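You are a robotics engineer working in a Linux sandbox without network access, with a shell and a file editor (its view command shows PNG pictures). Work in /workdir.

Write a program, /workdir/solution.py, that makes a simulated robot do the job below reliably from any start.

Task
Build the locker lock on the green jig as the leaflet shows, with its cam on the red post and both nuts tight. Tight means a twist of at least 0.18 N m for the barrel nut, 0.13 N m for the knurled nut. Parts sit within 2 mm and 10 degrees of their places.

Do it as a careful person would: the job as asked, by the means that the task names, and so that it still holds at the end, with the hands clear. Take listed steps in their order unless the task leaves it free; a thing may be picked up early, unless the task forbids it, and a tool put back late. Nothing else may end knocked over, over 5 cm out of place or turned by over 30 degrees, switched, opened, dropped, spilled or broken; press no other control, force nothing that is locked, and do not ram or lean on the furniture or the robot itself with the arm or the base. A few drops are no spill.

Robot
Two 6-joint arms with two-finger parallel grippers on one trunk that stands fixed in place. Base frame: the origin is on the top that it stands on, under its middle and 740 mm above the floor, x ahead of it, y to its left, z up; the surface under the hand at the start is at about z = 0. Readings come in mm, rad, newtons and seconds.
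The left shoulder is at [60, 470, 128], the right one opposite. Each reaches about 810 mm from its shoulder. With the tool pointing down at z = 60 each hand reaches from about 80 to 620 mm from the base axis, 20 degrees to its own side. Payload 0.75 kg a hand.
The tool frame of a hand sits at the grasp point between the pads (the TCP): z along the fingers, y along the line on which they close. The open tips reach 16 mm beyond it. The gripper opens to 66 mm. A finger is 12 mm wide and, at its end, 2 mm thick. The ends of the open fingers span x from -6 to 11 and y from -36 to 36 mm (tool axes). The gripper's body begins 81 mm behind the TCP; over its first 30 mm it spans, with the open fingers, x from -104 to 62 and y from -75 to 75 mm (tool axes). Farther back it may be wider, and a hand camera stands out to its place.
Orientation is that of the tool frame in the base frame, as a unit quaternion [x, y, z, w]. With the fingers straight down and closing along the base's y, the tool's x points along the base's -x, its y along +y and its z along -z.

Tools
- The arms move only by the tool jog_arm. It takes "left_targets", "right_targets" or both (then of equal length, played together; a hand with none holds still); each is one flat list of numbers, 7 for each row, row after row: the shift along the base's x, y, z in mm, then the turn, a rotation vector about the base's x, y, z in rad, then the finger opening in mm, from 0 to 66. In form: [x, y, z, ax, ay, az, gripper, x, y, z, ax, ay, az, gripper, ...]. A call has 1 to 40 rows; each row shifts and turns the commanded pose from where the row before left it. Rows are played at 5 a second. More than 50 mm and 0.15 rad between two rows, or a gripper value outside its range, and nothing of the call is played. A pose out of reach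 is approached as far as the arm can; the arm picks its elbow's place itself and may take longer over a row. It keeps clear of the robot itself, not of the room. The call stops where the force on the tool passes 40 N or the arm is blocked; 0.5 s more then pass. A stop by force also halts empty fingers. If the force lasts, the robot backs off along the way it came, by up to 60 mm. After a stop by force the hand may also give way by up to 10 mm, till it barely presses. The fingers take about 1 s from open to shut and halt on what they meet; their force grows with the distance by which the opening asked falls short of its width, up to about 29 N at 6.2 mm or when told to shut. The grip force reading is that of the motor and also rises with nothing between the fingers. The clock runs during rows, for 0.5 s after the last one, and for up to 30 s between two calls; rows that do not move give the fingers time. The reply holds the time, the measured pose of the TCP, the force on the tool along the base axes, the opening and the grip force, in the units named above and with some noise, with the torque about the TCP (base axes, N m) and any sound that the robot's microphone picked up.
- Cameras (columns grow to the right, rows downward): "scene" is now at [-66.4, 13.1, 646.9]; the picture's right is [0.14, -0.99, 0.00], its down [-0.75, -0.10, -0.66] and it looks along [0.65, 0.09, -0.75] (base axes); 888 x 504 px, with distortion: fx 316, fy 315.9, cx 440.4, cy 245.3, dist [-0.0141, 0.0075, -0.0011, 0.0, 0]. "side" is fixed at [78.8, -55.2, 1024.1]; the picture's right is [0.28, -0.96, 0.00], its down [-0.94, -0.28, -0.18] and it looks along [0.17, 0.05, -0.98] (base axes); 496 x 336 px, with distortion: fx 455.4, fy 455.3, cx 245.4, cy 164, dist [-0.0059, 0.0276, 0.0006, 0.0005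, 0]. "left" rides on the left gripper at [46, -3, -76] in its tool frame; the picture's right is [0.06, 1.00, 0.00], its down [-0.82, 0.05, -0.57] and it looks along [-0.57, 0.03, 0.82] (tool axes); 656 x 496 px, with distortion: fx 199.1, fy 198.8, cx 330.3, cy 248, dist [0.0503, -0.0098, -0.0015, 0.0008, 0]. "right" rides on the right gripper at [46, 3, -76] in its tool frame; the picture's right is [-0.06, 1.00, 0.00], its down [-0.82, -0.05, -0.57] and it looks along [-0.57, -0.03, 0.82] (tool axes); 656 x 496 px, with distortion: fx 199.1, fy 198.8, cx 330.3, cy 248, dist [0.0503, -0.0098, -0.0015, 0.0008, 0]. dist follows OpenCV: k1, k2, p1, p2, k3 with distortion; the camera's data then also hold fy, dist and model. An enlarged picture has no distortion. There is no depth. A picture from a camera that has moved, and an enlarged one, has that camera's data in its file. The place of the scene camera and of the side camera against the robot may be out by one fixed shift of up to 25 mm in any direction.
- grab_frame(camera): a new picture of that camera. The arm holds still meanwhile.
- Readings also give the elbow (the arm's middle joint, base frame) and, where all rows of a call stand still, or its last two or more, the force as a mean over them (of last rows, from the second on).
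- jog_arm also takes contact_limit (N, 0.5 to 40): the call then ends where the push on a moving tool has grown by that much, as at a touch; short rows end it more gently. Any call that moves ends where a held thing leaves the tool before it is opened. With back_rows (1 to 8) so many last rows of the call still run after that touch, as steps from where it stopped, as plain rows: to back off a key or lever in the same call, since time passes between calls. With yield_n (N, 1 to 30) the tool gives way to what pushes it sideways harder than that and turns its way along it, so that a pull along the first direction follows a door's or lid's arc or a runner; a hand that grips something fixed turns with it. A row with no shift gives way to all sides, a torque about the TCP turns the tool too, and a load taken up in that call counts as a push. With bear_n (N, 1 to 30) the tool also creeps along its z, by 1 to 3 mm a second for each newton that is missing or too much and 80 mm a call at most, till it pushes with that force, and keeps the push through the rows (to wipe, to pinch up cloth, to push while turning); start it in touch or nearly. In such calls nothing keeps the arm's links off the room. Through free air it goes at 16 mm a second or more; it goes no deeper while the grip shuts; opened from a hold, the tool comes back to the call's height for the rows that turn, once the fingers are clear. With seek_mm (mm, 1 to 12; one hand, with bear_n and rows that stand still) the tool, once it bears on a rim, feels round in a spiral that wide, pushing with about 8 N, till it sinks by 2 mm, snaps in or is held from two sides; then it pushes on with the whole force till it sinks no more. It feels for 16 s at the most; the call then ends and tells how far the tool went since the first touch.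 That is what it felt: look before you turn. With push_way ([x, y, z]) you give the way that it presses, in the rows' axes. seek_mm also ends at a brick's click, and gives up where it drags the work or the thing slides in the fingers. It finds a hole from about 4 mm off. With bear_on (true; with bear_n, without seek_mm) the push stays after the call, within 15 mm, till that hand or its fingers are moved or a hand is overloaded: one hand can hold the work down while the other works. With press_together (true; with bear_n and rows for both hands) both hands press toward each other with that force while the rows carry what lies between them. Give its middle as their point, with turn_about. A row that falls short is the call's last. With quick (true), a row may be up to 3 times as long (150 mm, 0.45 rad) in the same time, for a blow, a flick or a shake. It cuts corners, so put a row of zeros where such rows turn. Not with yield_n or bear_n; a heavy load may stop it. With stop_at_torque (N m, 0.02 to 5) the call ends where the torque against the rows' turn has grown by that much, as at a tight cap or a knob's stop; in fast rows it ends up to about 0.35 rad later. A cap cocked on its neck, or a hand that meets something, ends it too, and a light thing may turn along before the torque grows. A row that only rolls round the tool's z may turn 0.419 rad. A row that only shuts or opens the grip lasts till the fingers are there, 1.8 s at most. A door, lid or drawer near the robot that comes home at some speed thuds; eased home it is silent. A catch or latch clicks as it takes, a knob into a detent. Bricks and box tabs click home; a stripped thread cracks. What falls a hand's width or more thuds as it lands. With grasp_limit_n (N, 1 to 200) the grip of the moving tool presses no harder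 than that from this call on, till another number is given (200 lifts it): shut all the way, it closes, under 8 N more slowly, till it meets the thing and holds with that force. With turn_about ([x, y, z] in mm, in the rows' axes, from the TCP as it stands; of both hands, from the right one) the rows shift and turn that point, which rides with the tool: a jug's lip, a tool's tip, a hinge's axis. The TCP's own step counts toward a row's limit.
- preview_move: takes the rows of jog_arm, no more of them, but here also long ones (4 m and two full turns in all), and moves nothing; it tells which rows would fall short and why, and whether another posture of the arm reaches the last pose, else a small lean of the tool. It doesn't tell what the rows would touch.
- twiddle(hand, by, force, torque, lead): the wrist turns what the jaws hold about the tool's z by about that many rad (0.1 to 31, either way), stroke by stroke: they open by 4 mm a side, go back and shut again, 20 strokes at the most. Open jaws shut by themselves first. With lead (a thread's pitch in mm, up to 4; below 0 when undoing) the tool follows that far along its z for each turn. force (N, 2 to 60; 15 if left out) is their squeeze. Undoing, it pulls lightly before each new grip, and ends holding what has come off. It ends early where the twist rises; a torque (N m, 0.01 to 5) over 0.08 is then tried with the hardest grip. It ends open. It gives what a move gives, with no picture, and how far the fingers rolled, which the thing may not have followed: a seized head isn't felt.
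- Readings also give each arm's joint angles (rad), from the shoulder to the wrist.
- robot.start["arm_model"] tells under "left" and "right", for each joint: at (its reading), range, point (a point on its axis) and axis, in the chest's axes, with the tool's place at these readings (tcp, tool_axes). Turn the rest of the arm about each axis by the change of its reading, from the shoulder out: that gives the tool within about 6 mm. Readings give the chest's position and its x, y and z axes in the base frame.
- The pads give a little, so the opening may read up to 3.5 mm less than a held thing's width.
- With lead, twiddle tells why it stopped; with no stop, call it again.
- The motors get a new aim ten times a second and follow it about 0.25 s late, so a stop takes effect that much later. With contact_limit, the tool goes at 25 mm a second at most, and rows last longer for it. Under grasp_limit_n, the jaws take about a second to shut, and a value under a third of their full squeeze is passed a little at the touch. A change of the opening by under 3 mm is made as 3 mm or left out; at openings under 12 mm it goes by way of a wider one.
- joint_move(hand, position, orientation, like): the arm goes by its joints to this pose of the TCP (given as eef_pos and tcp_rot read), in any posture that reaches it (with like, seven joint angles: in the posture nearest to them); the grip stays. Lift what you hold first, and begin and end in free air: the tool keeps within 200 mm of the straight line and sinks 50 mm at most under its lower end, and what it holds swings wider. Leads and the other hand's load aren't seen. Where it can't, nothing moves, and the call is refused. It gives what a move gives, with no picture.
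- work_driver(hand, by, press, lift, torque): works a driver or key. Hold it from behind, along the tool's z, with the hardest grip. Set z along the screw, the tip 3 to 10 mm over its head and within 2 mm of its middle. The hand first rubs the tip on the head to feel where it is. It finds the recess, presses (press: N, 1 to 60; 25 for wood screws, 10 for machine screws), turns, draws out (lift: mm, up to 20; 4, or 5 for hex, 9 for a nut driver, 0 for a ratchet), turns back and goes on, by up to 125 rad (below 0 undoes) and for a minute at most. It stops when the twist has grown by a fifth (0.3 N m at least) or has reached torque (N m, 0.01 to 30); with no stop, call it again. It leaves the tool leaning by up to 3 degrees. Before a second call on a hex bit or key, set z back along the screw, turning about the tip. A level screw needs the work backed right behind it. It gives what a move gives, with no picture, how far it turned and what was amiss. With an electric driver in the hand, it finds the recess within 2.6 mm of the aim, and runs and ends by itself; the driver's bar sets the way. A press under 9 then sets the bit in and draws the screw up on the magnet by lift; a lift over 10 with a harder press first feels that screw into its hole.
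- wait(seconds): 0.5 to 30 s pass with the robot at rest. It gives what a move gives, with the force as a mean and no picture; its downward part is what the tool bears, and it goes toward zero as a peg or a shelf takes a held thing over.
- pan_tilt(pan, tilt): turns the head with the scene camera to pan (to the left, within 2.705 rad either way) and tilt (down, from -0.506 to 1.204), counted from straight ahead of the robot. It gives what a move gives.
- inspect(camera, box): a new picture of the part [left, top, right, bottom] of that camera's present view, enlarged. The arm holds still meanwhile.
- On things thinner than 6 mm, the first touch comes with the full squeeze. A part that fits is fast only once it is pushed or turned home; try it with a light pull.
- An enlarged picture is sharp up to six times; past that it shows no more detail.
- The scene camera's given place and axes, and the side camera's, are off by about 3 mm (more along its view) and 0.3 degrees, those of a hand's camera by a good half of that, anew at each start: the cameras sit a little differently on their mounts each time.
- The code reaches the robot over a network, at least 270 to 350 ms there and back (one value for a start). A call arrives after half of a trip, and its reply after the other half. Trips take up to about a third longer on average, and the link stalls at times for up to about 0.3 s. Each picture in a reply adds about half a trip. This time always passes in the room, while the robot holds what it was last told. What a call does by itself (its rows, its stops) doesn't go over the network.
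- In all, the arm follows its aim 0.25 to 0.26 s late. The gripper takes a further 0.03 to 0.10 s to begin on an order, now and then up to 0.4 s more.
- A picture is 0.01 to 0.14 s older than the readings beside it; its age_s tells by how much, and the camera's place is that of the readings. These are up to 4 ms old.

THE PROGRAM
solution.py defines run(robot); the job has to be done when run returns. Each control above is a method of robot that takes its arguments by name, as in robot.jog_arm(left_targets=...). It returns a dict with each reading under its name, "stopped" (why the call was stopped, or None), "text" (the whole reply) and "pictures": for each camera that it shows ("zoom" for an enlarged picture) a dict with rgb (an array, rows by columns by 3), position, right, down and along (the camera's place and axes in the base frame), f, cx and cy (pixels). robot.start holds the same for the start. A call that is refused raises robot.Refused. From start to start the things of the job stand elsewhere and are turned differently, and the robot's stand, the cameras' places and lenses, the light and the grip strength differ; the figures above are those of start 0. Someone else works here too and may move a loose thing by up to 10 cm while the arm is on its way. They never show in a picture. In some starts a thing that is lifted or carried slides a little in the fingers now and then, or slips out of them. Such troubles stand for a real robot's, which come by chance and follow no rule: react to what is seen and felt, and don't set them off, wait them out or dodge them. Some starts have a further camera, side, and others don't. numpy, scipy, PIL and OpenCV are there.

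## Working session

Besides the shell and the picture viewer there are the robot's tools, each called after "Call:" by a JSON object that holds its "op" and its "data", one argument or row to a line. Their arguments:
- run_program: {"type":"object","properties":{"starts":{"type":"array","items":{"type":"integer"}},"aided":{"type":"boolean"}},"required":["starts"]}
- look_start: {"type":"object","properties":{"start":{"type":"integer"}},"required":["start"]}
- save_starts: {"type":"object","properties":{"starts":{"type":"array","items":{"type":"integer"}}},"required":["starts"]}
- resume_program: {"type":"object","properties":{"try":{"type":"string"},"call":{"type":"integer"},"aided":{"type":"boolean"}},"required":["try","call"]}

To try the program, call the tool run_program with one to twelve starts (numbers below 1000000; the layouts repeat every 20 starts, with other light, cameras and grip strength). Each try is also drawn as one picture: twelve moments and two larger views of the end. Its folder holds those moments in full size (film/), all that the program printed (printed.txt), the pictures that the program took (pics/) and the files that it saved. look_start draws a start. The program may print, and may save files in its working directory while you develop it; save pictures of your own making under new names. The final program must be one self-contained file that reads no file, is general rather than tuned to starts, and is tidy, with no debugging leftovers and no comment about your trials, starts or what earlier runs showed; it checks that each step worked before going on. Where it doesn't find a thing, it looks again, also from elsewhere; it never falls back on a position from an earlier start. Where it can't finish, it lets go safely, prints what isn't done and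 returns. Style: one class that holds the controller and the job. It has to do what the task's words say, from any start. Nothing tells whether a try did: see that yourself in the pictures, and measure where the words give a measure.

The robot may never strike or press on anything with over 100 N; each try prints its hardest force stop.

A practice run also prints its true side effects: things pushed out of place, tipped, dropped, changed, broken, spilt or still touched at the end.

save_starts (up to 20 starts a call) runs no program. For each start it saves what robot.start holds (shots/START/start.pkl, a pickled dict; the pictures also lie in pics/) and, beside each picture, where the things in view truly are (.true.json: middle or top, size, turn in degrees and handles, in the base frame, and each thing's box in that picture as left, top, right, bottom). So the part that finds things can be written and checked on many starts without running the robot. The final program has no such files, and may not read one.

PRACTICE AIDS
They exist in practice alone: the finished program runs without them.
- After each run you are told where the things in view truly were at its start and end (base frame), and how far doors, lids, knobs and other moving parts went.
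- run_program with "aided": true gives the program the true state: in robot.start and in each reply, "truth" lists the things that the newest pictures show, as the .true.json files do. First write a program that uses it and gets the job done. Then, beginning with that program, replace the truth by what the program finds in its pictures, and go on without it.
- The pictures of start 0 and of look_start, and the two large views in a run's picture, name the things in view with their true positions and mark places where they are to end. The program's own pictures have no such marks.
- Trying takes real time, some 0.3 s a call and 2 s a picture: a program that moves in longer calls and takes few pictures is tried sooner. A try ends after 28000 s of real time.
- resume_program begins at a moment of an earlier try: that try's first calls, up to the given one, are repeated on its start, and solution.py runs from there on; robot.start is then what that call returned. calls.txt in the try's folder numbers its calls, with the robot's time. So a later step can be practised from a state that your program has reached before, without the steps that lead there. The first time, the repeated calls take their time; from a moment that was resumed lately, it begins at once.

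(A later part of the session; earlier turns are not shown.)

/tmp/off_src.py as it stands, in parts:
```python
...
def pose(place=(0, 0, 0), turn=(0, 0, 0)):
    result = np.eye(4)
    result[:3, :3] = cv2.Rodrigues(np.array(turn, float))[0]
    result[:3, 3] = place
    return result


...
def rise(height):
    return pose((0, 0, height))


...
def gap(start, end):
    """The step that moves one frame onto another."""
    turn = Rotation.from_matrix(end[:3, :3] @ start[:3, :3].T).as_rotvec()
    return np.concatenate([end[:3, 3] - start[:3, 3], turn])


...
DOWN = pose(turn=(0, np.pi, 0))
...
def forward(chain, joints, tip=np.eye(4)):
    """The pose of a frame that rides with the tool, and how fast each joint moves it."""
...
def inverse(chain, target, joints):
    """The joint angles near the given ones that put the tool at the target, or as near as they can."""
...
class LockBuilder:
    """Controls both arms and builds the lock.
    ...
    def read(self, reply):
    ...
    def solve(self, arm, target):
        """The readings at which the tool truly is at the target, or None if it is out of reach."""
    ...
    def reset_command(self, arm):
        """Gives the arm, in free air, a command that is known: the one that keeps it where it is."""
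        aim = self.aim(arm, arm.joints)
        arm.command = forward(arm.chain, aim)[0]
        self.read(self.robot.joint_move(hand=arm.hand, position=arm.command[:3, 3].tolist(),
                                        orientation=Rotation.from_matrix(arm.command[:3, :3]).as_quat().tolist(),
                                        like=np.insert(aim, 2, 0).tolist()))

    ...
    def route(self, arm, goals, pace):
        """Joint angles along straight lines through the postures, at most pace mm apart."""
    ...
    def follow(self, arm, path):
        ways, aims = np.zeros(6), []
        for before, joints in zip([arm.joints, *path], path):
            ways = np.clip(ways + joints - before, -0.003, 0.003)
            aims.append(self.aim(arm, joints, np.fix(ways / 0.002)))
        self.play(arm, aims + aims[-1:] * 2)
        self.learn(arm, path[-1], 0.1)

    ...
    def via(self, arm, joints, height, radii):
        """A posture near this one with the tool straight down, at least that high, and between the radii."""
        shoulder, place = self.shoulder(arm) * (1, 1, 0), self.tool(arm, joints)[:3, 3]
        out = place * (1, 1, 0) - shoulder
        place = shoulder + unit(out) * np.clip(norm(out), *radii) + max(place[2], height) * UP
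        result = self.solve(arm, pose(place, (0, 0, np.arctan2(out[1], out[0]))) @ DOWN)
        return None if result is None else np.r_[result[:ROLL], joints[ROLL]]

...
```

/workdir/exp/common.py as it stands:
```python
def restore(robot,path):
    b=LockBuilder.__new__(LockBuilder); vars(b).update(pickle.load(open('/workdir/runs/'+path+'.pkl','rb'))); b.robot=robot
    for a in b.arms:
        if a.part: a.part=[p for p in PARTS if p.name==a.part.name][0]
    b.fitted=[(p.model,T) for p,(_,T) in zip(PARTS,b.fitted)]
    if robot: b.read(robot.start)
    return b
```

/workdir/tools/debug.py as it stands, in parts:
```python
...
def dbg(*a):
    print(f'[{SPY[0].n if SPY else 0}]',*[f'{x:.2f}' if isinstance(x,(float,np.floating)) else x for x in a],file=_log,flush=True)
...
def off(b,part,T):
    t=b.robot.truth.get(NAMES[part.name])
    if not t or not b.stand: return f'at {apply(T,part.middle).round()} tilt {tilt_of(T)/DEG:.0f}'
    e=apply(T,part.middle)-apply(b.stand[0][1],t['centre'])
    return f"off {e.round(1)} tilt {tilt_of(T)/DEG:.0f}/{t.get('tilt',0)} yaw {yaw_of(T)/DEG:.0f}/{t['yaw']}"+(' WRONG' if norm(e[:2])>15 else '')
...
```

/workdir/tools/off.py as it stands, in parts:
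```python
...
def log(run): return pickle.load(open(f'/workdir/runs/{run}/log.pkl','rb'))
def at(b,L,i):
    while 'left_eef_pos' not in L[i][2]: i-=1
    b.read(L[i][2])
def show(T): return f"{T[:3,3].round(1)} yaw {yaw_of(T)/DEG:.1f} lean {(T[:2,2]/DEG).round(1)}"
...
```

```bash
cd /workdir && cat src/c_vision.py; cat tools/debug.py; cat tools/off.py; cat exp/common.py; cat tools/g tools/f tools/last
```

```text
# ---------------------------------------------------------------- pictures

def grain_of(image):
    steps = norm(image[::3, 2::3] - image[::3, :-2:3])
    return max(float(np.quantile(np.r_[steps[steps > 0], 0], 0.4)), 0.8)


def make_view(picture):
    """A picture with its camera, smoothed a little."""
    frame = np.eye(4)
    axes = np.array([picture["right"], picture["down"], picture["along"]]).T
    frame[:3, :3] = Rotation.from_matrix(axes).as_matrix()
    frame[:3, 3] = picture["position"]
    image = cv2.GaussianBlur(np.asarray(picture["rgb"], np.float32), (0, 0), 0.7)
    return Record(image=image, frame=frame, f=picture["f"], centre=np.array([picture["cx"], picture["cy"]]),
                  size=np.array(image.shape[1::-1]), grain=grain_of(image), maps={})


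def project(view, points):
    local = apply(inv(view.frame), points)
    return view.centre + view.f * local[..., :2] / np.maximum(local[..., 2:], 1.0)


def ray(view, pixels):
    flat = (np.asarray(pixels, float) - view.centre) / view.f
    return np.concatenate([flat, np.ones_like(flat[..., :1])], -1) @ view.frame[:3, :3].T


def on_level(view, pixels, height):
    """Where the pixels' rays meet a level plane."""
    rays, eye = ray(view, pixels), view.frame[:3, 3]
    return eye + rays * (height - eye[2]) / rays[..., 2:]


def colours(view, pixels):
    grid = np.asarray(pixels, np.float32)
    flat = cv2.remap(view.image, grid.reshape(len(grid), -1, 2), None, cv2.INTER_LINEAR,
                     borderMode=cv2.BORDER_REPLICATE)
    return flat.reshape(*grid.shape[:-1], 3)


def sketch(view, model, frame, screens=(), margin=3):
    """The model's edges as the view shows them. Screens are (model, pose) that may stand in front."""
    eye = view.frame[:3, 3]
    local, directions, weights = edges(model, apply(inv(frame), eye))
    points = apply(frame, local)
    pixels = project(view, points)
    keep = ((pixels > margin) & (pixels < view.size - 1 - margin)).all(1)
    for screen, place in screens:
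        back = inv(place)
        keep &= ~hidden(screen, apply(back, points), apply(back, eye), getattr(screen, "halo", -0.3))
    along = project(view, points + 0.01 * directions @ frame[:3, :3].T) - pixels
    across = unit(along)[:, ::-1] * [1, -1]
    return Record(local=local[keep], points=points[keep], pixels=pixels[keep], across=across[keep],
                  weights=weights[keep], share=weights[keep].sum() / max(weights.sum(), 1e-9))


def edge_candidates(view, drawn, reach, most=4):
    """Offsets and strengths (0 to 1) of the sharp picture edges that run beside each drawn point."""
    offsets = np.arange(-reach - 5, reach + 6)
    along = drawn.across[:, ::-1] * [1, -1]
    grid = (drawn.pixels[:, None, None] + offsets[:, None, None] * drawn.across[:, None, None]
            + np.array([-2.4, -1.2, 0, 1.2, 2.4])[:, None] * along[:, None, None])
    patch = colours(view, grid)
    profile = patch.mean(2)
    slope = norm(profile[:, 2:] - profile[:, :-2])
    askew = norm(patch[:, 5:-5, 4] - patch[:, 5:-5, 0]) / 2.4
    middle, before, after = slope[:, 4:-4], slope[:, 3:-5], slope[:, 5:-3]
    sharp = np.maximum(middle - np.maximum(np.minimum(slope[:, :-8], slope[:, 8:]), 1.5 * askew), 0)
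    sharp = np.where((middle > before) & (middle >= after), sharp, 0) / view.grain
    places = offsets[5:-5] + 0.5 * (after - before) / np.maximum(2 * middle - before - after, 1e-6)
    best = np.argsort(-sharp, axis=1)[:, :most]
    sharp = np.take_along_axis(sharp, best, 1)
    places = np.clip(np.take_along_axis(places, best, 1), -reach - 1, reach + 1)
    return places, 0.7 * sharp ** 2 / (sharp ** 2 + 2.0) + 0.3 * sharp / (sharp + 8.0)


def pixel_rates(view, drawn, origin):
    """How fast each drawn point crosses its edge as the model moves and turns about the origin."""
    local = apply(inv(view.frame), drawn.points)
    depth = local[:, 2:]
    inward = -(drawn.across * local[:, :2]).sum(1, keepdims=True) / depth
    shift = (view.f / depth * np.hstack([drawn.across, inward])) @ view.frame[:3, :3].T
    return np.hstack([shift, np.cross(drawn.points - origin, shift)])


def fit(view, model, frame, spread, screens=(), reaches=(8, 3, 2), least=0.3):
    """Moves the model onto the picture's edges.

    spread tells how far off the pose may be, along and about each axis. The result holds the pose and a
    score: the share of the edges in view that were found, cut if under the least share is in view.
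    """
    anchor, prior = frame, np.diag(1 / np.square(spread))
    for reach in reaches:
        drawn = sketch(view, model, frame, screens)
        if len(drawn.points) < 12:
            return Record(pose=frame, score=0.0)
        places, strengths = edge_candidates(view, drawn, reach)
        rates = pixel_rates(view, drawn, frame[:3, 3])
        pull, step = prior @ gap(frame, anchor), np.zeros(6)
        for width in np.geomspace(0.5 * reach, max(0.6, 0.12 * reach), 8):
            likely = strengths * np.exp(-0.5 * ((places - (rates @ step)[:, None]) / width) ** 2)
            shares = likely / (0.15 + likely.sum(1, keepdims=True)) * strengths * drawn.weights[:, None]
            shares /= (1.0 + width) ** 2
            firmness = rates.T * shares.sum(1) @ rates + prior
            step = np.linalg.solve(firmness, rates.T @ (shares * places).sum(1) + pull)
        frame = moved(frame, step)
    found = (strengths * np.exp(-0.5 * (places - (rates @ step)[:, None]) ** 2)).max(1)
    return Record(pose=frame, score=float(np.average(found, weights=drawn.weights)) * min(1, drawn.share / least))


def edge_maps(view, shrink):
    """For eight directions, how near a sharp edge is to each pixel of the shrunken picture."""
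    if shrink not in view.maps:
        small = cv2.resize(view.image, None, fx=1 / shrink, fy=1 / shrink, interpolation=cv2.INTER_AREA)
        small = small - cv2.GaussianBlur(small, (0, 0), 2.0) * 0.8
        dx, dy = cv2.Sobel(small, -1, 1, 0, scale=0.25), cv2.Sobel(small, -1, 0, 1, scale=0.25)
        xx, yy, xy = (dx * dx).sum(2), (dy * dy).sum(2), (dx * dy).sum(2)
        power, angle = np.hypot(xx - yy, 2 * xy), 0.5 * np.arctan2(2 * xy, xx - yy)
        columns, rows = np.meshgrid(*(np.arange(n, dtype=np.float32) for n in power.shape[::-1]))
        crest = np.ones(power.shape, bool)
        for side in (-1.2, 1.2):
            beside = cv2.remap(power, columns + side * np.cos(angle), rows + side * np.sin(angle), cv2.INTER_LINEAR)
            crest &= power >= beside
        sharp = np.sqrt(power) / view.grain
        strength = crest * (0.7 * sharp ** 2 / (sharp ** 2 + 6.0) + 0.3 * sharp / (sharp + 12.0))
        maps = [strength * np.maximum(np.cos(2 * (angle - k * np.pi / 8)), 0) ** 2 for k in range(8)]
        view.maps[shrink] = [cv2.GaussianBlur(cv2.dilate(m, np.ones((3, 3))), (0, 0), 0.8) for m in maps]
    return view.maps[shrink]


def slide(view, model, frame, radius, screens=(), shrink=2, most=2):
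    """The best (score, pose) that come of sliding the model across the view by up to radius mm."""
    drawn = sketch(view, model, frame, screens, margin=-40)
    if len(drawn.points) < 12:
        return []
    maps = edge_maps(view, shrink)
    middle = drawn.points.mean(0)
    depth = apply(inv(view.frame), middle)[2]
    span = int(radius * view.f / depth / shrink) + 1
    every = max(1, len(drawn.points) // 110)
    cells = np.round((drawn.pixels[::every] + 0.5) / shrink - 0.5).astype(int) - span
    kinds = np.round(np.arctan2(drawn.across[::every, 1], drawn.across[::every, 0]) * 8 / np.pi).astype(int) % 8
    weights = (drawn.weights[::every] / drawn.weights[::every].sum()).tolist()
    side = 2 * span + 1
    total = np.zeros((side, side), np.float32)
    for (left, top), kind, weight in zip(cells.tolist(), kinds, weights):
        piece = maps[kind][max(top, 0):max(top + side, 0), max(left, 0):max(left + side, 0)]
        row, column = max(-top, 0), max(-left, 0)
        if piece.size:
            total[row:row + piece.shape[0], column:column + piece.shape[1]] += weight * piece
    results = []
    for _ in range(most):
        _, score, _, cell = cv2.minMaxLoc(total)
        cv2.circle(total, cell, 4, 0, -1)
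        shift = view.frame[:3, :2] @ (np.array(cell) - span) * shrink * depth / view.f
        results.append((score, pose(shift) @ frame))
    return results


def best(fits):
    return max(fits, key=lambda found: found.score)


def search(view, model, guesses, radius, spread, screens=(), shrink=2, tries=4, least=0.3):
    """The best fit that starts from any of the guessed poses, each slid by up to radius mm."""
    starts = [start for guess in guesses for start in slide(view, model, guess, radius, screens, shrink)]
    starts.sort(key=lambda start: -start[0])
    return best([Record(pose=guesses[0], score=0.0)]
                + [fit(view, model, frame, spread, screens, (4 * shrink, 4, 2), least) for _, frame in starts[:tries]])


def recognise(view, part, place, radius, screens, heights=(0,), unsure=6.0):
    """The best fit of the part near the place, level or not. Its height is unsure by so many mm."""
    middle, fits = apply(place, part.middle), []
    for attitudes, rises, lean in ((part.level, heights, 0.003), (part.askew + [place], (0,), 0.15)):
        guesses = [pose(middle + up * UP - apply(attitude, part.middle)) @ attitude
                   for attitude in attitudes for up in rises]
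        spread = (9, 9, unsure, lean, lean, 0.15)
        found = search(view, part.model, guesses, radius, spread, screens, tries=8)
        fits.append(best(fit(view, part.model, found.pose @ turn, spread, screens, (5, 3, 2))
                         for turn in part.level[:12]))
    level, askew = fits
    if part.flips and askew.pose[2, 2] < 0:
        askew.pose = askew.pose @ pose((0, 0, part.model.height), (np.pi, 0, 0))
    return askew if askew.score > level.score + 0.05 and tilt_of(askew.pose) > 0.06 else level


def top_view(views, low, high):
    """Pictures from one eye, redrawn as if it looked straight down, with a pixel for each mm of table."""
    eye, size = views[0].frame[:3, 3], np.subtract(high, low).astype(int)
    top = Record(image=np.zeros((*size[::-1], 3), np.float32), frame=pose(eye, (np.pi, 0, 0)), f=eye[2],
                 centre=np.array([eye[0] - low[0], high[1] - eye[1]]), size=size, maps={})
    ground = on_level(top, np.stack(np.meshgrid(*map(np.arange, size)), -1), 0)
    for view in views:
        pixels = project(view, ground)
        inside = ((pixels >= 0) & (pixels <= view.size - 1)).all(-1)
        top.image[inside] = colours(view, pixels)[inside]
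    top.seen, top.grain = top.image.any(-1), grain_of(top.image)
    top.table = np.median(tints(top.image[top.seen], 0), 0)
    return top


def tints(image, table):
    """Colours apart from their brightness: the logarithms of red and blue over green, less the table's."""
    logs = np.log(image + 6)
    return logs[..., ::2] - logs[..., 1:2] - table


def likeness(seen, tint):
    """How like the tint (0 to 1) the seen ones are, allowing for paler and deeper shades."""
    tint = np.array(tint)
    nearest = np.clip(seen @ tint / (tint @ tint), 0.5, 1.5)[..., None] * tint
    return np.exp(-0.5 * (norm(seen - nearest) / (0.06 + 0.08 * norm(tint))) ** 2)


def tint_match(view, part, place, table):
    """How like the part's tint (0 to 1) a good share of the view is where the part would be."""
    eye = apply(inv(place), view.frame[:3, 3])
    spots = np.vstack([part.model.points - depth * part.model.walls for depth in (1.0, 2.5)])
    spots = np.vstack([spots[hidden(part.model, spots + 0.3 * (spots - eye), eye, -0.5)], spots[0]])
    return np.quantile(likeness(tints(colours(view, project(view, apply(place, spots))), table), part.tint), 0.6)


def open_ground(top, covers, grounds):
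    """Where the top view shows neither a thing that covers the table nor an edge of one that parts lie on."""
    mask = cv2.erode(top.seen.astype(np.uint8), np.ones((7, 7)))
    for model, frame in covers:
        hull = cv2.convexHull(project(top, apply(frame, model.points)).clip(-9000, 9000).astype(np.int32))
        cv2.fillConvexPoly(mask, hull, 0)
        cv2.polylines(mask, [hull], True, 0, 7)
    for model, frame in grounds:
        for pixel in sketch(top, model, frame).pixels.round().astype(int).tolist():
            cv2.circle(mask, pixel, 4, 0, -1)
    return mask


def peaks(promise, count, apart):
    """The pixels of the highest peaks with their heights."""
    for _ in range(count):
        _, height, _, pixel = cv2.minMaxLoc(promise)
        cv2.circle(promise, pixel, apart, 0, -1)
        yield pixel, height


def promise_of(top, tint, mask):
    """How much each place looks like a small thing of the tint: edges of all directions beside that colour."""
    logs = np.log(top.image + 30)
    dx, dy = cv2.Sobel(logs, -1, 1, 0, scale=0.25), cv2.Sobel(logs, -1, 0, 1, scale=0.25)
    power = (dx * dx + dy * dy).sum(2)
    like = likeness(tints(cv2.GaussianBlur(top.image, (0, 0), 0.8), top.table), tint).astype(np.float32)
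    weight = mask * cv2.dilate(cv2.blur(like, (2, 2)), np.ones((3, 3))) * power / (power + 0.03) ** 2
    xx, yy, xy = (cv2.GaussianBlur(weight * (a * b).sum(2), (0, 0), 9) for a, b in ((dx, dx), (dy, dy), (dx, dy)))
    return xx + yy - np.hypot(xx - yy, 2 * xy)


import time,pickle
_log=open('debug.txt','w'); _n=[0]
np.set_printoptions(suppress=True,linewidth=250,precision=2)
def dbg(*a):
    print(f'[{SPY[0].n if SPY else 0}]',*[f'{x:.2f}' if isinstance(x,(float,np.floating)) else x for x in a],file=_log,flush=True)
SPY=[]
def show(T): return f"{T[:3,3].round(2)} yaw {yaw_of(T)/DEG:.1f} lean {(T[:2,2]/DEG).round(1)}"
def d6(g): return np.r_[g[:3],g[3:]/DEG].round(2)
def said(r): return ' | '.join(l for l in r['text'].split('\n') if not l.startswith(('left_','right_','clock','chest','head pan','left joints','right joints','truth','stops so far','hardest press')))[:300]
def snap(name,view,items,screens=()):
    im=(255*(np.clip(view.image,0,255)[:,:,::-1]/255)**.7).astype(np.uint8).copy()
    for (m,T),col in zip(items,[(0,255,0),(255,0,255),(0,255,255),(255,255,0),(0,0,255)]*5):
        for p in sketch(view,m,T,[s for s in screens if s[0] is not m]).pixels: cv2.circle(im,tuple(int(a) for a in np.round(p*16)),12,col,-1,cv2.LINE_AA,4)
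    cv2.imwrite(f'o{SPY[0].n:04d}_{name.replace(" ","_")}.jpg',im)
class Spy:
    def __init__(s,robot):
        s._r=robot; s.start=robot.start; s.Refused=robot.Refused; s.log=[('start',{},{k:v for k,v in robot.start.items() if k!='pictures'},0)]; s.truth={t['name']:t for t in robot.start.get('truth') or []}; s.n=0; s.t0=time.time(); s.real=0; SPY.append(s); s.last=robot.start
    def __getattr__(s,name):
        f=getattr(s._r,name)
        def g(**k):
            t=time.time(); s.n+=1; r=f(**k); s.real+=time.time()-t
            s.log.append((name,k,{a:b for a,b in r.items() if a!='pictures'},time.time()-t))
            if 'clock' in r: s.last=r
            if isinstance(r.get('truth'),list): s.truth.update({t['name']:t for t in r['truth']})
            return r
        return g
    def save(s): pickle.dump(s.log,open('log.pkl','wb')); dbg('calls',s.n,'real',round(time.time()-s.t0),'in robot',round(s.real))
NAMES=dict(zip([p.name for p in PARTS],['locker plug','threaded barrel','door plate','large washer','barrel nut','drive washer','locking cam','knurled nut']))
def off(b,part,T):
    t=b.robot.truth.get(NAMES[part.name])
    if not t or not b.stand: return f'at {apply(T,part.middle).round()} tilt {tilt_of(T)/DEG:.0f}'
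    e=apply(T,part.middle)-apply(b.stand[0][1],t['centre'])
    return f"off {e.round(1)} tilt {tilt_of(T)/DEG:.0f}/{t.get('tilt',0)} yaw {yaw_of(T)/DEG:.0f}/{t['yaw']}"+(' WRONG' if norm(e[:2])>15 else '')
def dump(b,name):
    pickle.dump({k:({n:Record(**{**vars(c),'image':None}) for n,c in v.items()} if k=='cameras' else v) for k,v in vars(b).items() if k!='robot'},open(name+'.pkl','wb')); dbg('DUMP',name,'clock',b.robot.last['clock'])
def yaws(b,part): return [b.robot.truth.get(n,{}).get('yaw') for n in (NAMES[part.name],'locker plug','threaded barrel')]
"""offline access to the builder: b=state(run,name); at(b,L,call)"""
import sys,glob,pickle,os
import numpy as np
np.set_printoptions(suppress=True,linewidth=220,precision=2)
_src=''.join(l for f in sorted(glob.glob('/workdir/src/*.py')) for l in open(f) if not l.rstrip().endswith('#D'))
open('/tmp/off_src.py','w').write(_src); exec(compile(_src,'/tmp/off_src.py','exec'),globals())
exec(open('/workdir/exp/common.py').read(),globals())
def log(run): return pickle.load(open(f'/workdir/runs/{run}/log.pkl','rb'))
def at(b,L,i):
    while 'left_eef_pos' not in L[i][2]: i-=1
    b.read(L[i][2])
def show(T): return f"{T[:3,3].round(1)} yaw {yaw_of(T)/DEG:.1f} lean {(T[:2,2]/DEG).round(1)}"
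def d6(g): return np.r_[g[:3],g[3:]/DEG].round(2)
def restore(robot,path):
    b=LockBuilder.__new__(LockBuilder); vars(b).update(pickle.load(open('/workdir/runs/'+path+'.pkl','rb'))); b.robot=robot
    for a in b.arms:
        if a.part: a.part=[p for p in PARTS if p.name==a.part.name][0]
    b.fitted=[(p.model,T) for p,(_,T) in zip(PARTS,b.fitted)]
    if robot: b.read(robot.start)
    return b
#!/bin/bash
# g run from to [all] : debug lines between two call numbers
d=$(ls -d /workdir/runs/$1 | tail -1)
if [ -z "$4" ]; then F='\]   (glide|steer|sink|travel|cand)|sight|board|leaflet|calibrated|\] jig|aside \[0. 0. 1.\]'; else F='zzzz'; fi
awk -F'[][]' -v a=$2 -v b=$3 '$2+0>=a && $2+0<=b' $d/debug.txt | grep -vE "$F" | sed -E 's/ +/ /g; s/\[ /[/g; s/ \]/]/g; s/([0-9]\.[0-9])[0-9]([] ])/\1\2/2g' | cut -c1-190
#!/bin/bash
# f [run dir] : filtered debug
d=${1:-$(/workdir/tools/last)}
grep -vE "\]   (glide|steer|sink|travel|cand)|sight|board|leaflet|calibrated|aside|\] jig" $d/debug.txt | cut -c1-${2:-170}
#!/bin/sh
ls -d /workdir/runs/* | tail -1
```

```bash
cd /workdir && cat exp/prev.py; ls runs | tail -12; grep -h "SAID" runs/021_*/debug.txt | cut -c1-330 | sort | uniq -c | sort -rn | head -40
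```

```text
def job(robot):
    b=LockBuilder(robot)
    for arm in b.arms:
        b.reset_command(arm)
        goal=b.solve(arm,pose((345,470*arm.side,175))@DOWN)
        b.follow(arm,b.route(arm,np.linspace(b.via(arm,arm.joints,200,(285,285)),goal,5),30))
    arm=b.arms[0]
    for r in (200,160,150,146,142,138,134,130,120):
      for op in (35,):
        T=pose((60,470-r,22),(0.4,0,0))@spin(-np.pi/2)@DOWN
        q=[b.solve(arm,T@rise(-k)) for k in (42,0)]
        if q[0] is None or q[1] is None: dbg(r,'none'); continue
        F=[arm.command]+[forward(arm.chain,j)[0] for j in [*np.linspace(arm.joints,q[0],7)[1:],q[1]]]
        t=time.time(); rep=robot.preview_move(left_targets=[v for a,c in zip(F,F[1:]) for v in (*gap(a,c).tolist(),op)])
        dbg(r,op,round(time.time()-t,1),list(rep),rep['text'][:500])
017_start16
018_start16
019_start16
021_start0
021_start1
021_start12
021_start2
021_start3
021_start4
021_start5
021_start9
022_start0
      1 [857] SAID stopped in row 9 (right hand): the torque grew by the amount asked; the commanded pose is now the measured one
      1 [639] SAID stopped in row 13 (right hand): the torque grew by the amount asked; the commanded pose is now the measured one
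      1 [459] SAID stopped in row 14 (right hand): the torque grew by the amount asked; the commanded pose is now the measured one
      1 [427] SAID stopped in row 35 (right hand): the torque grew by the amount asked; the commanded pose is now the measured one
      1 [419] SAID stopped in row 34 (right hand): the torque grew by the amount asked; the commanded pose is now the measured one
      1 [306] SAID stopped in row 5 (right hand): the force on the tool passed its limit at 54 N (the readings are from after the stop); the commanded pose is now the measured one
      1 [291] SAID stopped in row 37 (left hand): the torque grew by the amount asked; the commanded pose is now the measured one
      1 [290] SAID stopped in row 34 (right hand): the torque grew by the amount asked; the commanded pose is now the measured one
      1 [241] SAID stopped in row 7 (left hand): the held thing left the tool; the commanded pose is now the measured one
      1 [241] SAID stopped in row 11 (right hand): the held thing left the tool; the commanded pose is now the measured one
      1 [212] SAID stopped in row 8 (left hand): the held thing left the tool; the commanded pose is now the measured one
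      1 [190] SAID left hand out of reach, approached as far as the arm can: row 4 (row 4: the arm would meet the robot's body; short by 8.0 mm and 0.0 rad)
      1 [159] SAID left hand out of reach, approached as far as the arm can: row 8 (row 8: the arm would meet the robot's body; short by 9.0 mm and 0.0 rad)
      1 [135] SAID left hand out of reach, approached as far as the arm can: row 1 (row 1: the arm would meet the robot's body; short by 7.0 mm and 0.035 rad)
      1 [130] SAID left hand out of reach, approached as far as the arm can: row 4 (row 4: the arm would meet the robot's body; short by 11.0 mm and 0.0 rad)
      1 [110] SAID left hand out of reach, approached as far as the arm can: row 3 (row 3: the arm would meet the robot's body; short by 9.0 mm and 0.0 rad)
      1 [102] SAID left hand out of reach, approached as far as the arm can: row 5 (row 5: the arm would meet the robot's body; short by 7.0 mm and 0.0 rad)
```

```bash
cd /workdir && tools/g 021_start4 30 400 | head -80
```

```text
[33] DUMP plug clock 65.80
[42] found door plate 0.78 off [-0.5 -0.2 0.5] tilt 0/0 yaw -3/-93.0
[45] found barrel nut 0.79 off [-5.7 -0.8 -0.5] tilt 0/0 yaw 91/-29.0
[46] found knurled nut 0.67 off [-7. 2.4 -0.5] tilt 0/0 yaw 0/-27.0
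[48] found drive washer 0.80 off [-8.1 0.3 0.1] tilt 0/0 yaw 89/-90.0
[50] found plug 0.56 off [-1.1 1.4 0.6] tilt 0/0 yaw -16/164.0
[54] found large washer 0.68 off [-6.7 0.4 0.] tilt 0/0 yaw -0/-90.0
[56] found barrel 0.58 off [1.2 0. -0.4] tilt 31/31 yaw -117/-20.0
[58] found cam 0.85 off [-8.7 -0.2 -0.3] tilt 0/0 yaw -1/-90.0
[58] plan plug left 0.52 open 30 pitch 0.0 tool [-99.2 137.1 23.0] yaw -105.9 lean [-0. -0.]
[60] look plug 0.65 like 0.3 rest -0.1 [-98.7 140.4 -0.1] yaw 74.2 lean [0. 0.1] [-0.4 0.0 -0.1] off [-1.6 1.5 0.4] tilt 0/0 yaw 74/164.0
[60] plan plug left 0.01 open 30 pitch 0.0 tool [-99.6 137.3 22.8] yaw -105.8 lean [0. 0.1]
[62] again plug 0.70 [-99.0 140.0 -0.2] yaw 73.6 lean [0. 0.2] [-0.3 -0.3 -0.0 -0.1 0.0 -0.6]
[66] width 14.80 [0.0 -0.0 -2.3 -0.0 -1.1 -0.1]
[68] again plug 0.72 [-99.1 138.3 37.8] yaw 73.5 lean [0.1 0.3] [-0.1 -0.4 -0.1 -0. -0.0 -0.0]
[70] lock 0.73 [0.0 0.0 -0.1] yaw 0.1 lean [0.1 0.1]
[72] again plug 0.71 [-1.4 -1.5 67.3] yaw 90.1 lean [-0.1 -0.2] [0.0 -0.0 -0.2 0.2 0.0 0.1]
[74] again plug 0.72 [0.3 -1.7 42.6] yaw 90.0 lean [-0.1 0.2] [-0. 0.1 0.4 -0.2 -0.0 -0.1]
[79] wiggle 0.50 [0.1 -1.0 11.8 0.4 -0.0 0.1] 4.50
[82] wiggle 0.90 [0.0 -1.3 11.9 -0.4 -0.1 -0.0] 3.60
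[85] again plug 0.71 [0.0 -1.1 39.5] yaw 90.0 lean [-0.1 0.4] [-0. 0.0 0.0 0. 0.0 0.0]
[85] inserted plug [0.02 -1.1 39.5] yaw 90.0 lean [-0.1 0.4]
[87] again plug 0.76 [-0.0 -1.9 43.1] yaw 179.8 lean [0.4 0.4] [0. -0.0 -0.0 -0.0 0.0 -0.1]
[95] again plug 0.76 [-0.4 -0.1 27.4] yaw 179.9 lean [0.5 -0.8] [0.0 0.0 -0.0 0.0 0.0 0.1]
[95] inserted plug [-0.45 -0.1 27.4] yaw 179.9 lean [0.5 -0.8]
[98] again plug 0.73 [-0.1 -0.2 27.5] yaw -179.7 lean [-0.2 -0.1] [0.2 -0.1 0.0 -0.6 -0.6 0.4]
[98] RELEASED plug [-0.17 -0.2 27.5] yaw -179.7 lean [-0.2 -0.1] off [-4.5 -0. 0.1] tilt 0/0 yaw -180/-90.0
[99] DUMP barrel clock 169.10
[99] plan barrel left 14.71 open 33.6 pitch 50.0 tool [-39.5 301.1 24.7] yaw -112.0 lean [-19.1 -14.7]
[101] look barrel 0.62 like 0.8 rest -0.3 [-35.9 302.2 7.0] yaw -112.6 lean [1.3 29.3] [-0.7 0.4 -0.2] off [0.5 0.5 -0.7] tilt 31/31 yaw -113/-20.0
[101] plan barrel left 14.57 open 33.6 pitch 50.0 tool [-39.5 301.3 24.6] yaw -108.1 lean [-15.8 -15.8]
[102] SAID left hand out of reach, approached as far as the arm can: row 5 (row 5: the arm would meet the robot's body; short by 7.0 mm and 0.0 rad)
[102] TROUBLE the left arm did not get there: out of reach
[113] found door plate 0.78 off [-0.5 -0.2 0.5] tilt 0/0 yaw -3/-93.0
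[116] found barrel nut 0.79 off [-5.7 -0.8 -0.5] tilt 0/0 yaw 31/-29.0
[117] found knurled nut 0.67 off [-7. 2.4 -0.5] tilt 0/0 yaw 0/-27.0
[119] found drive washer 0.79 off [-8.1 0.3 0.1] tilt 0/0 yaw 89/-90.0
[123] found large washer 0.68 off [-6.7 0.4 0.] tilt 0/0 yaw 0/-90.0
[125] found barrel 0.57 off [1.2 -0. -0.3] tilt 31/31 yaw -111/-20.0
[127] found cam 0.87 off [-8.7 -0.2 -0.3] tilt 0/0 yaw -1/-90.0
[127] plan barrel left 19.29 open 33.6 pitch 40.0 tool [-30.3 302.6 25.6] yaw -67.9 lean [18.2 -5.9]
[129] look barrel 0.63 like 0.9 rest -0.1 [-35.5 303. 7.2] yaw -113.1 lean [1.6 29.2] [-0.3 1.2 -0.1] off [0.9 1.2 -0.5] tilt 31/31 yaw -113/-20.0
[129] plan barrel left 19.04 open 33.6 pitch 40.0 tool [-30.6 303.9 25.4] yaw -68.4 lean [18.1 -6.]
[130] SAID left hand out of reach, approached as far as the arm can: row 4 (row 4: the arm would meet the robot's body; short by 11.0 mm and 0.0 rad)
[130] TROUBLE the left arm did not get there: out of reach
[141] found door plate 0.78 off [-0.5 -0.3 0.5] tilt 0/0 yaw -3/-93.0
[144] found barrel nut 0.79 off [-5.7 -0.8 -0.5] tilt 0/0 yaw 31/-29.0
[145] found knurled nut 0.67 off [-7. 2.4 -0.5] tilt 0/0 yaw 0/-27.0
[147] found drive washer 0.79 off [-8.1 0.3 0.1] tilt 0/0 yaw -0/-90.0
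[151] found large washer 0.68 off [-6.7 0.4 0.] tilt 0/0 yaw -0/-90.0
[153] found barrel 0.57 off [1.2 -0. -0.4] tilt 31/31 yaw -116/-20.0
[155] found cam 0.86 off [-8.7 -0.2 -0.3] tilt 0/0 yaw -1/-90.0
[155] plan barrel left 20.27 open 33.6 pitch 65.0 tool [-38.4 304.1 26.5] yaw 70.5 lean [-22.2 -27.6]
[158] look barrel 0.60 like 0.9 rest -1.2 [-35.0 303.8 6.1] yaw 48.3 lean [1.3 29.1] [0.0 2.0 -1.2] off [1.3 2. -1.6] tilt 31/31 yaw 48/-20.0
[158] plan barrel left 23.94 open 28.6 pitch 72.0 tool [-40.9 306.1 24.0] yaw 60.7 lean [-35.6 -25.8]
[159] SAID left hand out of reach, approached as far as the arm can: row 8 (row 8: the arm would meet the robot's body; short by 9.0 mm and 0.0 rad)
[159] TROUBLE the left arm did not get there: out of reach
[171] found door plate 0.78 off [-0.5 -0.2 0.5] tilt 0/0 yaw -3/-93.0
[174] found barrel nut 0.79 off [-5.7 -0.8 -0.5] tilt 0/0 yaw 91/-29.0
[175] found knurled nut 0.68 off [-7. 2.4 -0.5] tilt 0/0 yaw -0/-27.0
[177] found drive washer 0.79 off [-8.1 0.3 0.1] tilt 0/0 yaw -0/-90.0
[181] found large washer 0.68 off [-6.7 0.4 0.] tilt 0/0 yaw -0/-90.0
[183] found barrel 0.57 off [1.3 0. -0.4] tilt 31/31 yaw -99/-20.0
[185] found cam 0.86 off [-8.7 -0.2 -0.3] tilt 0/0 yaw -1/-90.0
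[185] plan barrel left 18.32 open 33.6 pitch 65.0 tool [-36.5 298.0 23.0] yaw -97.1 lean [-7.1 -31.8]
[187] look barrel 0.66 like 0.9 rest -0.8 [-35.4 302.9 6.4] yaw 65.8 lean [1.3 29.] [-0.3 1.1 -0.8] off [0.9 1.1 -1.2] tilt 30/31 yaw 66/-20.0
[187] plan barrel left 20.84 open 33.6 pitch 50.0 tool [-39.3 302.0 23.9] yaw -109.4 lean [-16.9 -15.8]
[189] look barrel 0.62 like 0.8 rest -0.3 [-35.7 302.3 7.0] yaw 67.1 lean [1.3 29.3] [-0.3 -0.6 0.6] off [0.6 0.6 -0.7] tilt 31/31 yaw 67/-20.0
[189] plan barrel left 20.55 open 33.6 pitch 50.0 tool [-39.5 301.4 24.6] yaw -108.4 lean [-16. -15.8]
[190] SAID left hand out of reach, approached as far as the arm can: row 4 (row 4: the arm would meet the robot's body; short by 8.0 mm and 0.0 rad)
[190] TROUBLE the left arm did not get there: out of reach
[201] found door plate 0.78 off [-0.5 -0.3 0.5] tilt 0/0 yaw -3/-93.0
[204] found barrel nut 0.79 off [-5.7 -0.8 -0.5] tilt 0/0 yaw 91/-29.0
[205] found knurled nut 0.67 off [-7. 2.4 -0.5] tilt 0/0 yaw 0/-27.0
[207] found drive washer 0.78 off [-8. 0.3 0.1] tilt 0/0 yaw 179/-90.0
[211] found large washer 0.68 off [-6.7 0.4 0.] tilt 0/0 yaw 0/-90.0
[213] found barrel 0.57 off [1.3 0. -0.4] tilt 31/31 yaw -102/-20.0
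[215] found cam 0.86 off [-8.7 -0.2 -0.3] tilt 0/0 yaw -1/-90.0
[215] plan barrel left 22.14 open 33.6 pitch 50.0 tool [-25.8 304.1 22.5] yaw -44.7 lean [38. -2.]
[217] look barrel 0.65 like 0.9 rest -0.5 [-35.7 303.0 6.8] yaw -113.2 lean [1.9 29.2] [-0.6 1.2 -0.4] off [0.7 1.3 -0.9] tilt 31/31 yaw -113/-20.0
```

```bash
cd /workdir && cat > /tmp/t.py <<'E'
exec(open('/workdir/tools/off.py').read())
for run,calls in (('021_start4',(102,130,159,190)),('021_start12',(110,135))):
    L=log(run)
    b=restore(None,run+'/barrel')
    for c in calls:
        at(b,L,c); a=b.arms[0]
        print(run,c,a.joints.round(3).tolist(),show(a.reading@DOWN),a.width,L[c][2]['text'][:150].replace('\n',' | '))
        rows=np.reshape(L[c][1]['left_targets'],(-1,7)); print(rows[:,:3].sum(0),len(rows))
        at(b,L,c-1); print('   before',show(a.reading@DOWN))
E
python /tmp/t.py; cat runs/022_start0/debug.txt | cut -c1-250
```

```text
021_start4 102 [1.789, -0.27, 2.601, -0.227, 1.177, 0.124] [ 73.1 337.3  43.2] yaw -102.6 lean [-15.9 -16.4] 33.8 clock: 182.5 | left_eef_pos: [73.1, 337.3, 43.2] | left_tcp_rot: [0.764, 0.612, 0.202, -0.026] | left_force: [-2.1, -1.4, 6.7] | left_wrist_torque: [0.33, -0.
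[ 11.6   8.9 -33.6] 7
   before [ 64.6 330.8  67.4] yaw -106.4 lean [-19.1 -14.7]
021_start4 130 [0.995, -0.361, 2.638, 0.234, 1.152, -0.231] [ 92.3 342.5  47.2] yaw -62.9 lean [18.4 -6.2] 33.8 clock: 233.9 | left_eef_pos: [92.3, 342.5, 47.2] | left_tcp_rot: [0.514, 0.84, -0.038, -0.168] | left_force: [2.3, 0.1, 7.6] | left_wrist_torque: [0.34, 0.15,
[-10.2   4.6 -29.4] 6
   before [ 97.9 339.   65.7] yaw -62.4 lean [18.6 -6.7]
021_start4 159 [2.072, 0.11, 2.455, -0.342, 1.413, -2.85] [ 61.7 335.7  40.5] yaw 66.3 lean [-35.7 -25.9] 28.8 clock: 291.3 | left_eef_pos: [61.7, 335.7, 40.5] | left_tcp_rot: [-0.495, 0.758, 0.021, 0.425] | left_force: [-3.5, -1.5, 5.9] | left_wrist_torque: [0.25, -0.
[  8.7  20.6 -29.2] 10
   before [ 64.1 324.9  61.6] yaw 75.9 lean [-22.2 -27.8]
021_start4 190 [1.796, -0.276, 2.599, -0.232, 1.185, 0.124] [ 73.3 337.3  44.9] yaw -103.0 lean [-16.2 -16.3] 33.8 clock: 355.1 | left_eef_pos: [73.3, 337.3, 44.9] | left_tcp_rot: [0.766, 0.609, 0.204, -0.024] | left_force: [-1.6, -0.9, 6.8] | left_wrist_torque: [0.33, -0.
[ 10.3  10.5 -32.6] 6
   before [ 66.9 330.   65.9] yaw -103.5 lean [-16.7 -15.7]
021_start12 110 [0.197, -0.429, 2.661, 0.51, 1.121, -1.826] [178.4 356.7  63.9] yaw -100.1 lean [12.7 23.1] 33.6 clock: 179.7 | left_eef_pos: [178.4, 356.7, 63.9] | left_tcp_rot: [0.745, 0.624, -0.221, 0.086] | left_force: [0.5, -1.2, 6.7] | left_wrist_torque: [0.04, 0.2
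[-10.1  -9.7 -35.3] 7
   before [181.9 355.5  71.3] yaw -94.8 lean [12.1 22.8]
021_start12 135 [0.166, -0.433, 2.659, 0.501, 1.122, 1.332] [182.3 361.9  64.3] yaw 82.2 lean [11.9 23.1] 33.6 clock: 221.4 | left_eef_pos: [182.3, 361.9, 64.3] | left_tcp_rot: [-0.639, 0.733, -0.086, -0.217] | left_force: [3.5, -0.3, 3.8] | left_wrist_torque: [0.0, 0.
[-11.7  -9.8 -34.9] 6
   before [184.  362.5  65.7] yaw 83.1 lean [11.9 22.9]
[2]   glide 21 [ 1.09  0.61  0.11 -0.01 -0.23 -0.24] [ 0. -0.  0. -0.  0.  1.]
[4]   glide 22 [ 0.59 -0.31  0.72 -0.37 -0.22  0.11] [-0.  0.  0.  1.  0. -0.]
[5] 200 35 0.50 ['stopped', 'text', 'every row is in reach', 'truth', 'pictures'] every row is in reach
[6] 160 35 0.20 ['stopped', 'text', 'every row is in reach', 'truth', 'pictures'] every row is in reach
[7] 150 35 0.30 ['stopped', 'text', 'every row is in reach', 'truth', 'pictures'] every row is in reach
[8] 146 35 0.30 ['stopped', 'text', 'every row is in reach', 'truth', 'pictures'] every row is in reach
[9] 142 35 0.20 ['stopped', 'text', 'every row is in reach', 'truth', 'pictures'] every row is in reach
[10] 138 35 0.20 ['stopped', 'text', 'every row is in reach', 'truth', 'pictures'] every row is in reach
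[11] 134 35 0.20 ['stopped', 'text', 'every row is in reach', 'truth', 'pictures'] every row is in reach
[12] 130 35 0.30 ['stopped', 'text', 'every row is in reach', 'truth', 'pictures'] every row is in reach
[13] 120 35 0.20 ['stopped', 'text', 'every row is in reach', 'truth', 'pictures'] every row is in reach
[13] calls 13 real 8 in robot 8
```

```bash
cd /workdir && cat > exp/prev.py <<'E'
def job(robot):
    b=LockBuilder(robot)
    for arm in b.arms:
        b.reset_command(arm)
        goal=b.solve(arm,pose((345,470*arm.side,175))@DOWN)
        b.follow(arm,b.route(arm,np.linspace(b.via(arm,arm.joints,200,(285,285)),goal,5),30))
    arm=b.arms[0]
    def prev(qs,op):
        F=[arm.command]+[forward(arm.chain,j)[0] for j in [*np.linspace(arm.joints,qs[0],7)[1:],*qs[1:]]]
        return robot.preview_move(left_targets=[v for a,c in zip(F,F[1:]) for v in (*gap(a,c).tolist(),op)])['text']
    for q in ([1.789, -0.27, 2.601, -0.227, 1.177, 0.124],[0.995, -0.361, 2.638, 0.234, 1.152, -0.231],[2.072, 0.11, 2.455, -0.342, 1.413, -2.85],[0.197, -0.429, 2.661, 0.51, 1.121, -1.826]):
        q=np.array(q); T=forward(arm.chain,q)[0]
        for op in (0,34,66):
            qs=[inverse(arm.chain,T@rise(k),q) for k in range(-40,41,5)]
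            dbg(q,op,prev(qs,op)[:400])
E
python tools/build.py exp/prev.py
```

```text
1636 lines
```

Call:
{"op": "run_program", "data": {
  "starts": [4],
  "aided": true
}}

```text
start 4: the program ran to its end; ended at 14 s after 16 calls; force stops 0; side effects: none; picture: runs/023_start4/film.png
truly, at the start (base frame, mm): locker plug middle [16.0, 181.0, 17.0], turned 164.0 degrees; threaded barrel middle [80.0, 347.0, 15.0], turned -20.0 degrees; door plate middle [91.0, 253.0, 21.0], turned -93.0 degrees; large washer middle [110.0, -120.0, 20.0], turned -90.0 degrees; drive washer middle [110.0, -175.0, 20.0], turned -90.0 degrees; locking cam middle [128.0, -230.0, 21.0], turned -90.0 degrees; barrel nut middle [188.0, -49.0, 4.0], turned -29.0 degrees; knurled nut middle [-18.0, -135.0, 5.0], turned -27.0 degrees; sealed carton middle [470.0, -410.0, 33.0], turned -86.0 degrees; sealed carton middle [470.0, -725.0, 33.0], turned -94.0 degrees; sealed carton middle [470.0, 474.0, 98.0], turned -99.0 degrees; leaflet middle [353.0, 105.0, 133.0], turned -94.0 degrees; locker parts board middle [119.0, 251.0, 10.0], turned -93.0 degrees; sealed carton middle [470.0, 480.0, 33.0], turned -94.0 degrees; washer board middle [136.0, -175.0, 10.0], turned -90.0 degrees
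truly, at the end (base frame, mm): locker plug middle [16.0, 181.0, 17.0], turned 164.0 degrees; threaded barrel middle [80.0, 347.0, 15.0], turned -20.0 degrees; door plate middle [91.0, 253.0, 21.0], turned -93.0 degrees; large washer middle [110.0, -120.0, 20.0], turned -90.0 degrees; drive washer middle [110.0, -175.0, 20.0], turned -90.0 degrees; locking cam middle [128.0, -230.0, 21.0], turned -90.0 degrees; barrel nut middle [188.0, -49.0, 4.0], turned -29.0 degrees; knurled nut middle [-18.0, -135.0, 5.0], turned -27.0 degrees; sealed carton middle [470.0, 474.0, 98.0], turned -99.0 degrees; sealed carton middle [470.0, 480.0, 33.0], turned -94.0 degrees; sealed carton middle [470.0, -410.0, 33.0], turned -86.0 degrees; sealed carton middle [470.0, -725.0, 33.0], turned -94.0 degrees; locker parts board middle [119.0, 251.0, 10.0], turned -93.0 degrees; leaflet middle [353.0, 105.0, 133.0], turned -94.0 degrees; washer board middle [136.0, -175.0, 10.0], turned -90.0 degrees
```

```bash
cd /workdir && cat $(tools/last)/debug.txt | cut -c1-450
```

```text
[2]   glide 14 [ 0.42  0.31  4.27 -0.2  -0.62  0.18] [ 0.  1.  1. -0. -0.  0.]
[4]   glide 6 [ 2.2   1.19  1.2   0.31 -0.03 -0.11] [-0. -1.  1. -1. -0. -0.]
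[5] [ 1.79 -0.27  2.6  -0.23  1.18  0.12] 0 left hand would fall short: row 16, 17, 18, 19, 20, 21, 22 (row 16: the arm would meet the robot's body; short by 8.0 mm and 0.0 rad; no clear posture reaches the last pose from here; it does with the tool turned by [0.244, -0.07, 0.052] rad about the base axes)
[6] [ 1.79 -0.27  2.6  -0.23  1.18  0.12] 34 left hand would fall short: row 16, 17, 18, 19, 20, 21, 22 (row 16: the arm would meet the robot's body; short by 8.0 mm and 0.0 rad; no clear posture reaches the last pose from here; it does with the tool turned by [0.244, -0.07, 0.052] rad about the base axes)
[7] [ 1.79 -0.27  2.6  -0.23  1.18  0.12] 66 left hand would fall short: row 16, 17, 18, 19, 20, 21, 22 (row 16: the arm would meet the robot's body; short by 8.0 mm and 0.0 rad; no clear posture reaches the last pose from here; it does with the tool turned by [0.244, -0.07, 0.052] rad about the base axes)
[8] [ 0.99 -0.36  2.64  0.23  1.15 -0.23] 0 left hand would fall short: row 16, 17, 18, 19, 20, 21, 22 (row 16: the arm would meet the robot's body; short by 6.0 mm and 0.0 rad; no clear posture reaches the last pose from here; it does with the tool turned by [0.227, 0.122, -0.07] rad about the base axes)
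[9] [ 0.99 -0.36  2.64  0.23  1.15 -0.23] 34 left hand would fall short: row 16, 17, 18, 19, 20, 21, 22 (row 16: the arm would meet the robot's body; short by 6.0 mm and 0.0 rad; no clear posture reaches the last pose from here; it does with the tool turned by [0.227, 0.122, -0.07] rad about the base axes)
[10] [ 0.99 -0.36  2.64  0.23  1.15 -0.23] 66 left hand would fall short: row 16, 17, 18, 19, 20, 21, 22 (row 16: the arm would meet the robot's body; short by 6.0 mm and 0.0 rad; no clear posture reaches the last pose from here; it does with the tool turned by [0.227, 0.122, -0.07] rad about the base axes)
[11] [ 2.07  0.11  2.46 -0.34  1.41 -2.85] 0 left hand would fall short: row 14, 15, 16, 17, 18, 19, 20, 21, 22 (row 14: the arm would meet the robot's body; short by 4.0 mm and 0.0 rad; no clear posture reaches the last pose from here; it does with the tool turned by [0.332, 0.087, 0.384] rad about the base axes)
[12] [ 2.07  0.11  2.46 -0.34  1.41 -2.85] 34 left hand would fall short: row 14, 15, 16, 17, 18, 19, 20, 21, 22 (row 14: the arm would meet the robot's body; short by 4.0 mm and 0.0 rad; no clear posture reaches the last pose from here; it does with the tool turned by [0.332, 0.087, 0.384] rad about the base axes)
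[13] [ 2.07  0.11  2.46 -0.34  1.41 -2.85] 66 left hand would fall short: row 14, 15, 16, 17, 18, 19, 20, 21, 22 (row 14: the arm would meet the robot's body; short by 4.0 mm and 0.0 rad; no clear posture reaches the last pose from here; it does with the tool turned by [0.332, 0.087, 0.384] rad about the base axes)
[14] [ 0.2  -0.43  2.66  0.51  1.12 -1.83] 0 left hand would fall short: row 13, 14, 15, 16, 17, 18, 19, 20, 21, 22 (row 13: the arm would meet the robot's body; short by 5.0 mm and 0.0 rad; no clear posture reaches the last pose from here; it does with the tool turned by [0.07, 0.471, -0.227] rad about the base axes)
[15] [ 0.2  -0.43  2.66  0.51  1.12 -1.83] 34 left hand would fall short: row 13, 14, 15, 16, 17, 18, 19, 20, 21, 22 (row 13: the arm would meet the robot's body; short by 5.0 mm and 0.0 rad; no clear posture reaches the last pose from here; it does with the tool turned by [0.07, 0.471, -0.227] rad about the base axes)
[16] [ 0.2  -0.43  2.66  0.51  1.12 -1.83] 66 left hand would fall short: row 13, 14, 15, 16, 17, 18, 19, 20, 21, 22 (row 13: the arm would meet the robot's body; short by 5.0 mm and 0.0 rad; no clear posture reaches the last pose from here; it does with the tool turned by [0.07, 0.471, -0.227] rad about the base axes)
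[16] calls 16 real 8 in robot 8
```

```bash
cd /workdir && tools/g 021_start9 225 420 | grep -v found | head -50; ls runs/021_start9 | grep -v jpg; ls runs/021_start9/*look* | tail -5
```

```text
[227] again door plate 0.75 [-0.5 0.5 34.1] yaw 0.0 lean [-0.1 -0.2] [-0.2 0.1 -0.0 0.1 0.0 0.0]
[227] RELEASED door plate [-0.59 0.5 34.1] yaw 0.0 lean [-0.1 -0.2] off [-5.1 0.5 0.4] tilt 0/0 yaw 0/-90.0
[228] DUMP large_washer clock 362.20
[228] plan large washer right 0.55 open 46 pitch 0.0 tool [-96.0 -102.5 33.0] yaw 90.0 lean [-0. 0.]
[231] look large washer 0.81 like 0.8 rest 9.1 [-96.0 -106.1 19.1] yaw 0.0 lean [-0. -0.] [-0.0 -0.3 0.1] off [-4.6 -0.2 0.1] tilt 0/0 yaw 0/-104.0
[231] plan large washer right 0.01 open 46 pitch 0.0 tool [-96.0 -102.8 33.1] yaw 90.0 lean [-0. -0.]
[233] again large washer 0.76 [-96.1 -105.7 19.1] yaw 0.0 lean [0. -0.] [-0.0 0.4 0.0 0.0 0.0 0.]
[238] width 30.00 [0.5 0.7 -0.4 -0.2 -0.5 -0.5]
[240] again large washer 0.83 [-95.5 -105.5 56.9] yaw -0.1 lean [-0.1 0.1] [-0.2 0.3 0.3 0.0 -0.1 0.]
[241] SAID stopped in row 11 (right hand): the held thing left the tool; the commanded pose is now the measured one
[241] TROUBLE the right arm did not get there: stopped in row 11 (right hand): the held thing left the tool; the commanded pose is now the measured one
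[246] search lock large washer 0.26 0.0 [-2.3 1.2 47.1] yaw -176.4 lean [-28.1 -15.3] off [-37.4 19.8 38.9] tilt 34/0 yaw -176/-109.0 WRONG
[290] plan large washer right 65.83 open 46 pitch 0.0 tool [26.2 -18.7 22.] yaw 180.0 lean [-0. 0.]
[293] look large washer 0.65 like 0.8 rest 0.1 [30.2 -19.2 8.1] yaw -0.0 lean [0. -0.] [0.6 -0.4 0.1] off [-4.3 -0.4 0.1] tilt 0/0 yaw -0/-109.0
[293] plan large washer right 65.44 open 46 pitch 0.0 tool [26.9 -19.2 22.1] yaw 180.0 lean [0. -0.]
[295] again large washer 0.65 [30.1 -19.4 7.8] yaw 0.0 lean [0.1 0.] [-0.1 -0.2 -0.2 -0.0 0.0 0.]
[306] SAID stopped in row 5 (right hand): the force on the tool passed its limit at 54 N (the readings are from after the stop); the commanded pose is now the measured one
[306] TROUBLE the right arm did not get there: stopped in row 5 (right hand): the force on the tool passed its limit at 54 N (the readings are from after the stop); the commanded pose is now
[353] plan large washer left 65.82 open 46 pitch 0.0 tool [26.5 -18.3 22.0] yaw -180.0 lean [-0. 0.]
[355] look large washer 0.53 like 0.8 rest -0.3 [29.8 -18.9 7.7] yaw 0.0 lean [-0. -0.] [-0.0 -0.5 -0.3] off [-4.7 -0.1 -0.3] tilt 0/0 yaw 0/-109.0
[355] plan large washer left 73.81 open 46 pitch 0.0 tool [26.5 -18.9 21.7] yaw -180.0 lean [-0. -0.]
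[357] again large washer 0.52 [29.9 -19.1 8.0] yaw -0.0 lean [0. 0.] [0.1 -0.1 0.3 -0.0 0.0 -0.]
[368] width 0.00 [-2.6 0.4 12.9 0.2 0.7 0.1]
[368] TROUBLE the jaws missed the large washer
[414] plan large washer right 68.83 open 46 pitch 0.0 tool [32.8 -17.7 22.0] yaw 15.0 lean [-0. 0.]
[417] look large washer 0.65 like 0.8 rest -0.6 [30.1 -18.9 7.4] yaw -0.0 lean [0. 0.] [0.5 -0.3 -0.6] off [-4.3 -0.1 -0.6] tilt 0/0 yaw -0/-109.0
[417] plan large washer right 87.21 open 38 pitch 0.0 tool [33.3 -18.1 21.4] yaw 15.0 lean [0. 0.]
[419] again large washer 0.64 [29.9 -19.0 7.3] yaw -0.0 lean [0. 0.] [-0.2 -0.0 -0.0 -0. -0. 0.]
barrel.pkl
calls.txt
debug.txt
door_plate.pkl
film
film.png
large_washer.pkl
log.pkl
pics
plug.pkl
printed.txt
solution.py
runs/021_start9/o0231_look.jpg
runs/021_start9/o0293_look.jpg
runs/021_start9/o0355_look.jpg
runs/021_start9/o0417_look.jpg
runs/021_start9/o0481_look.jpg
```

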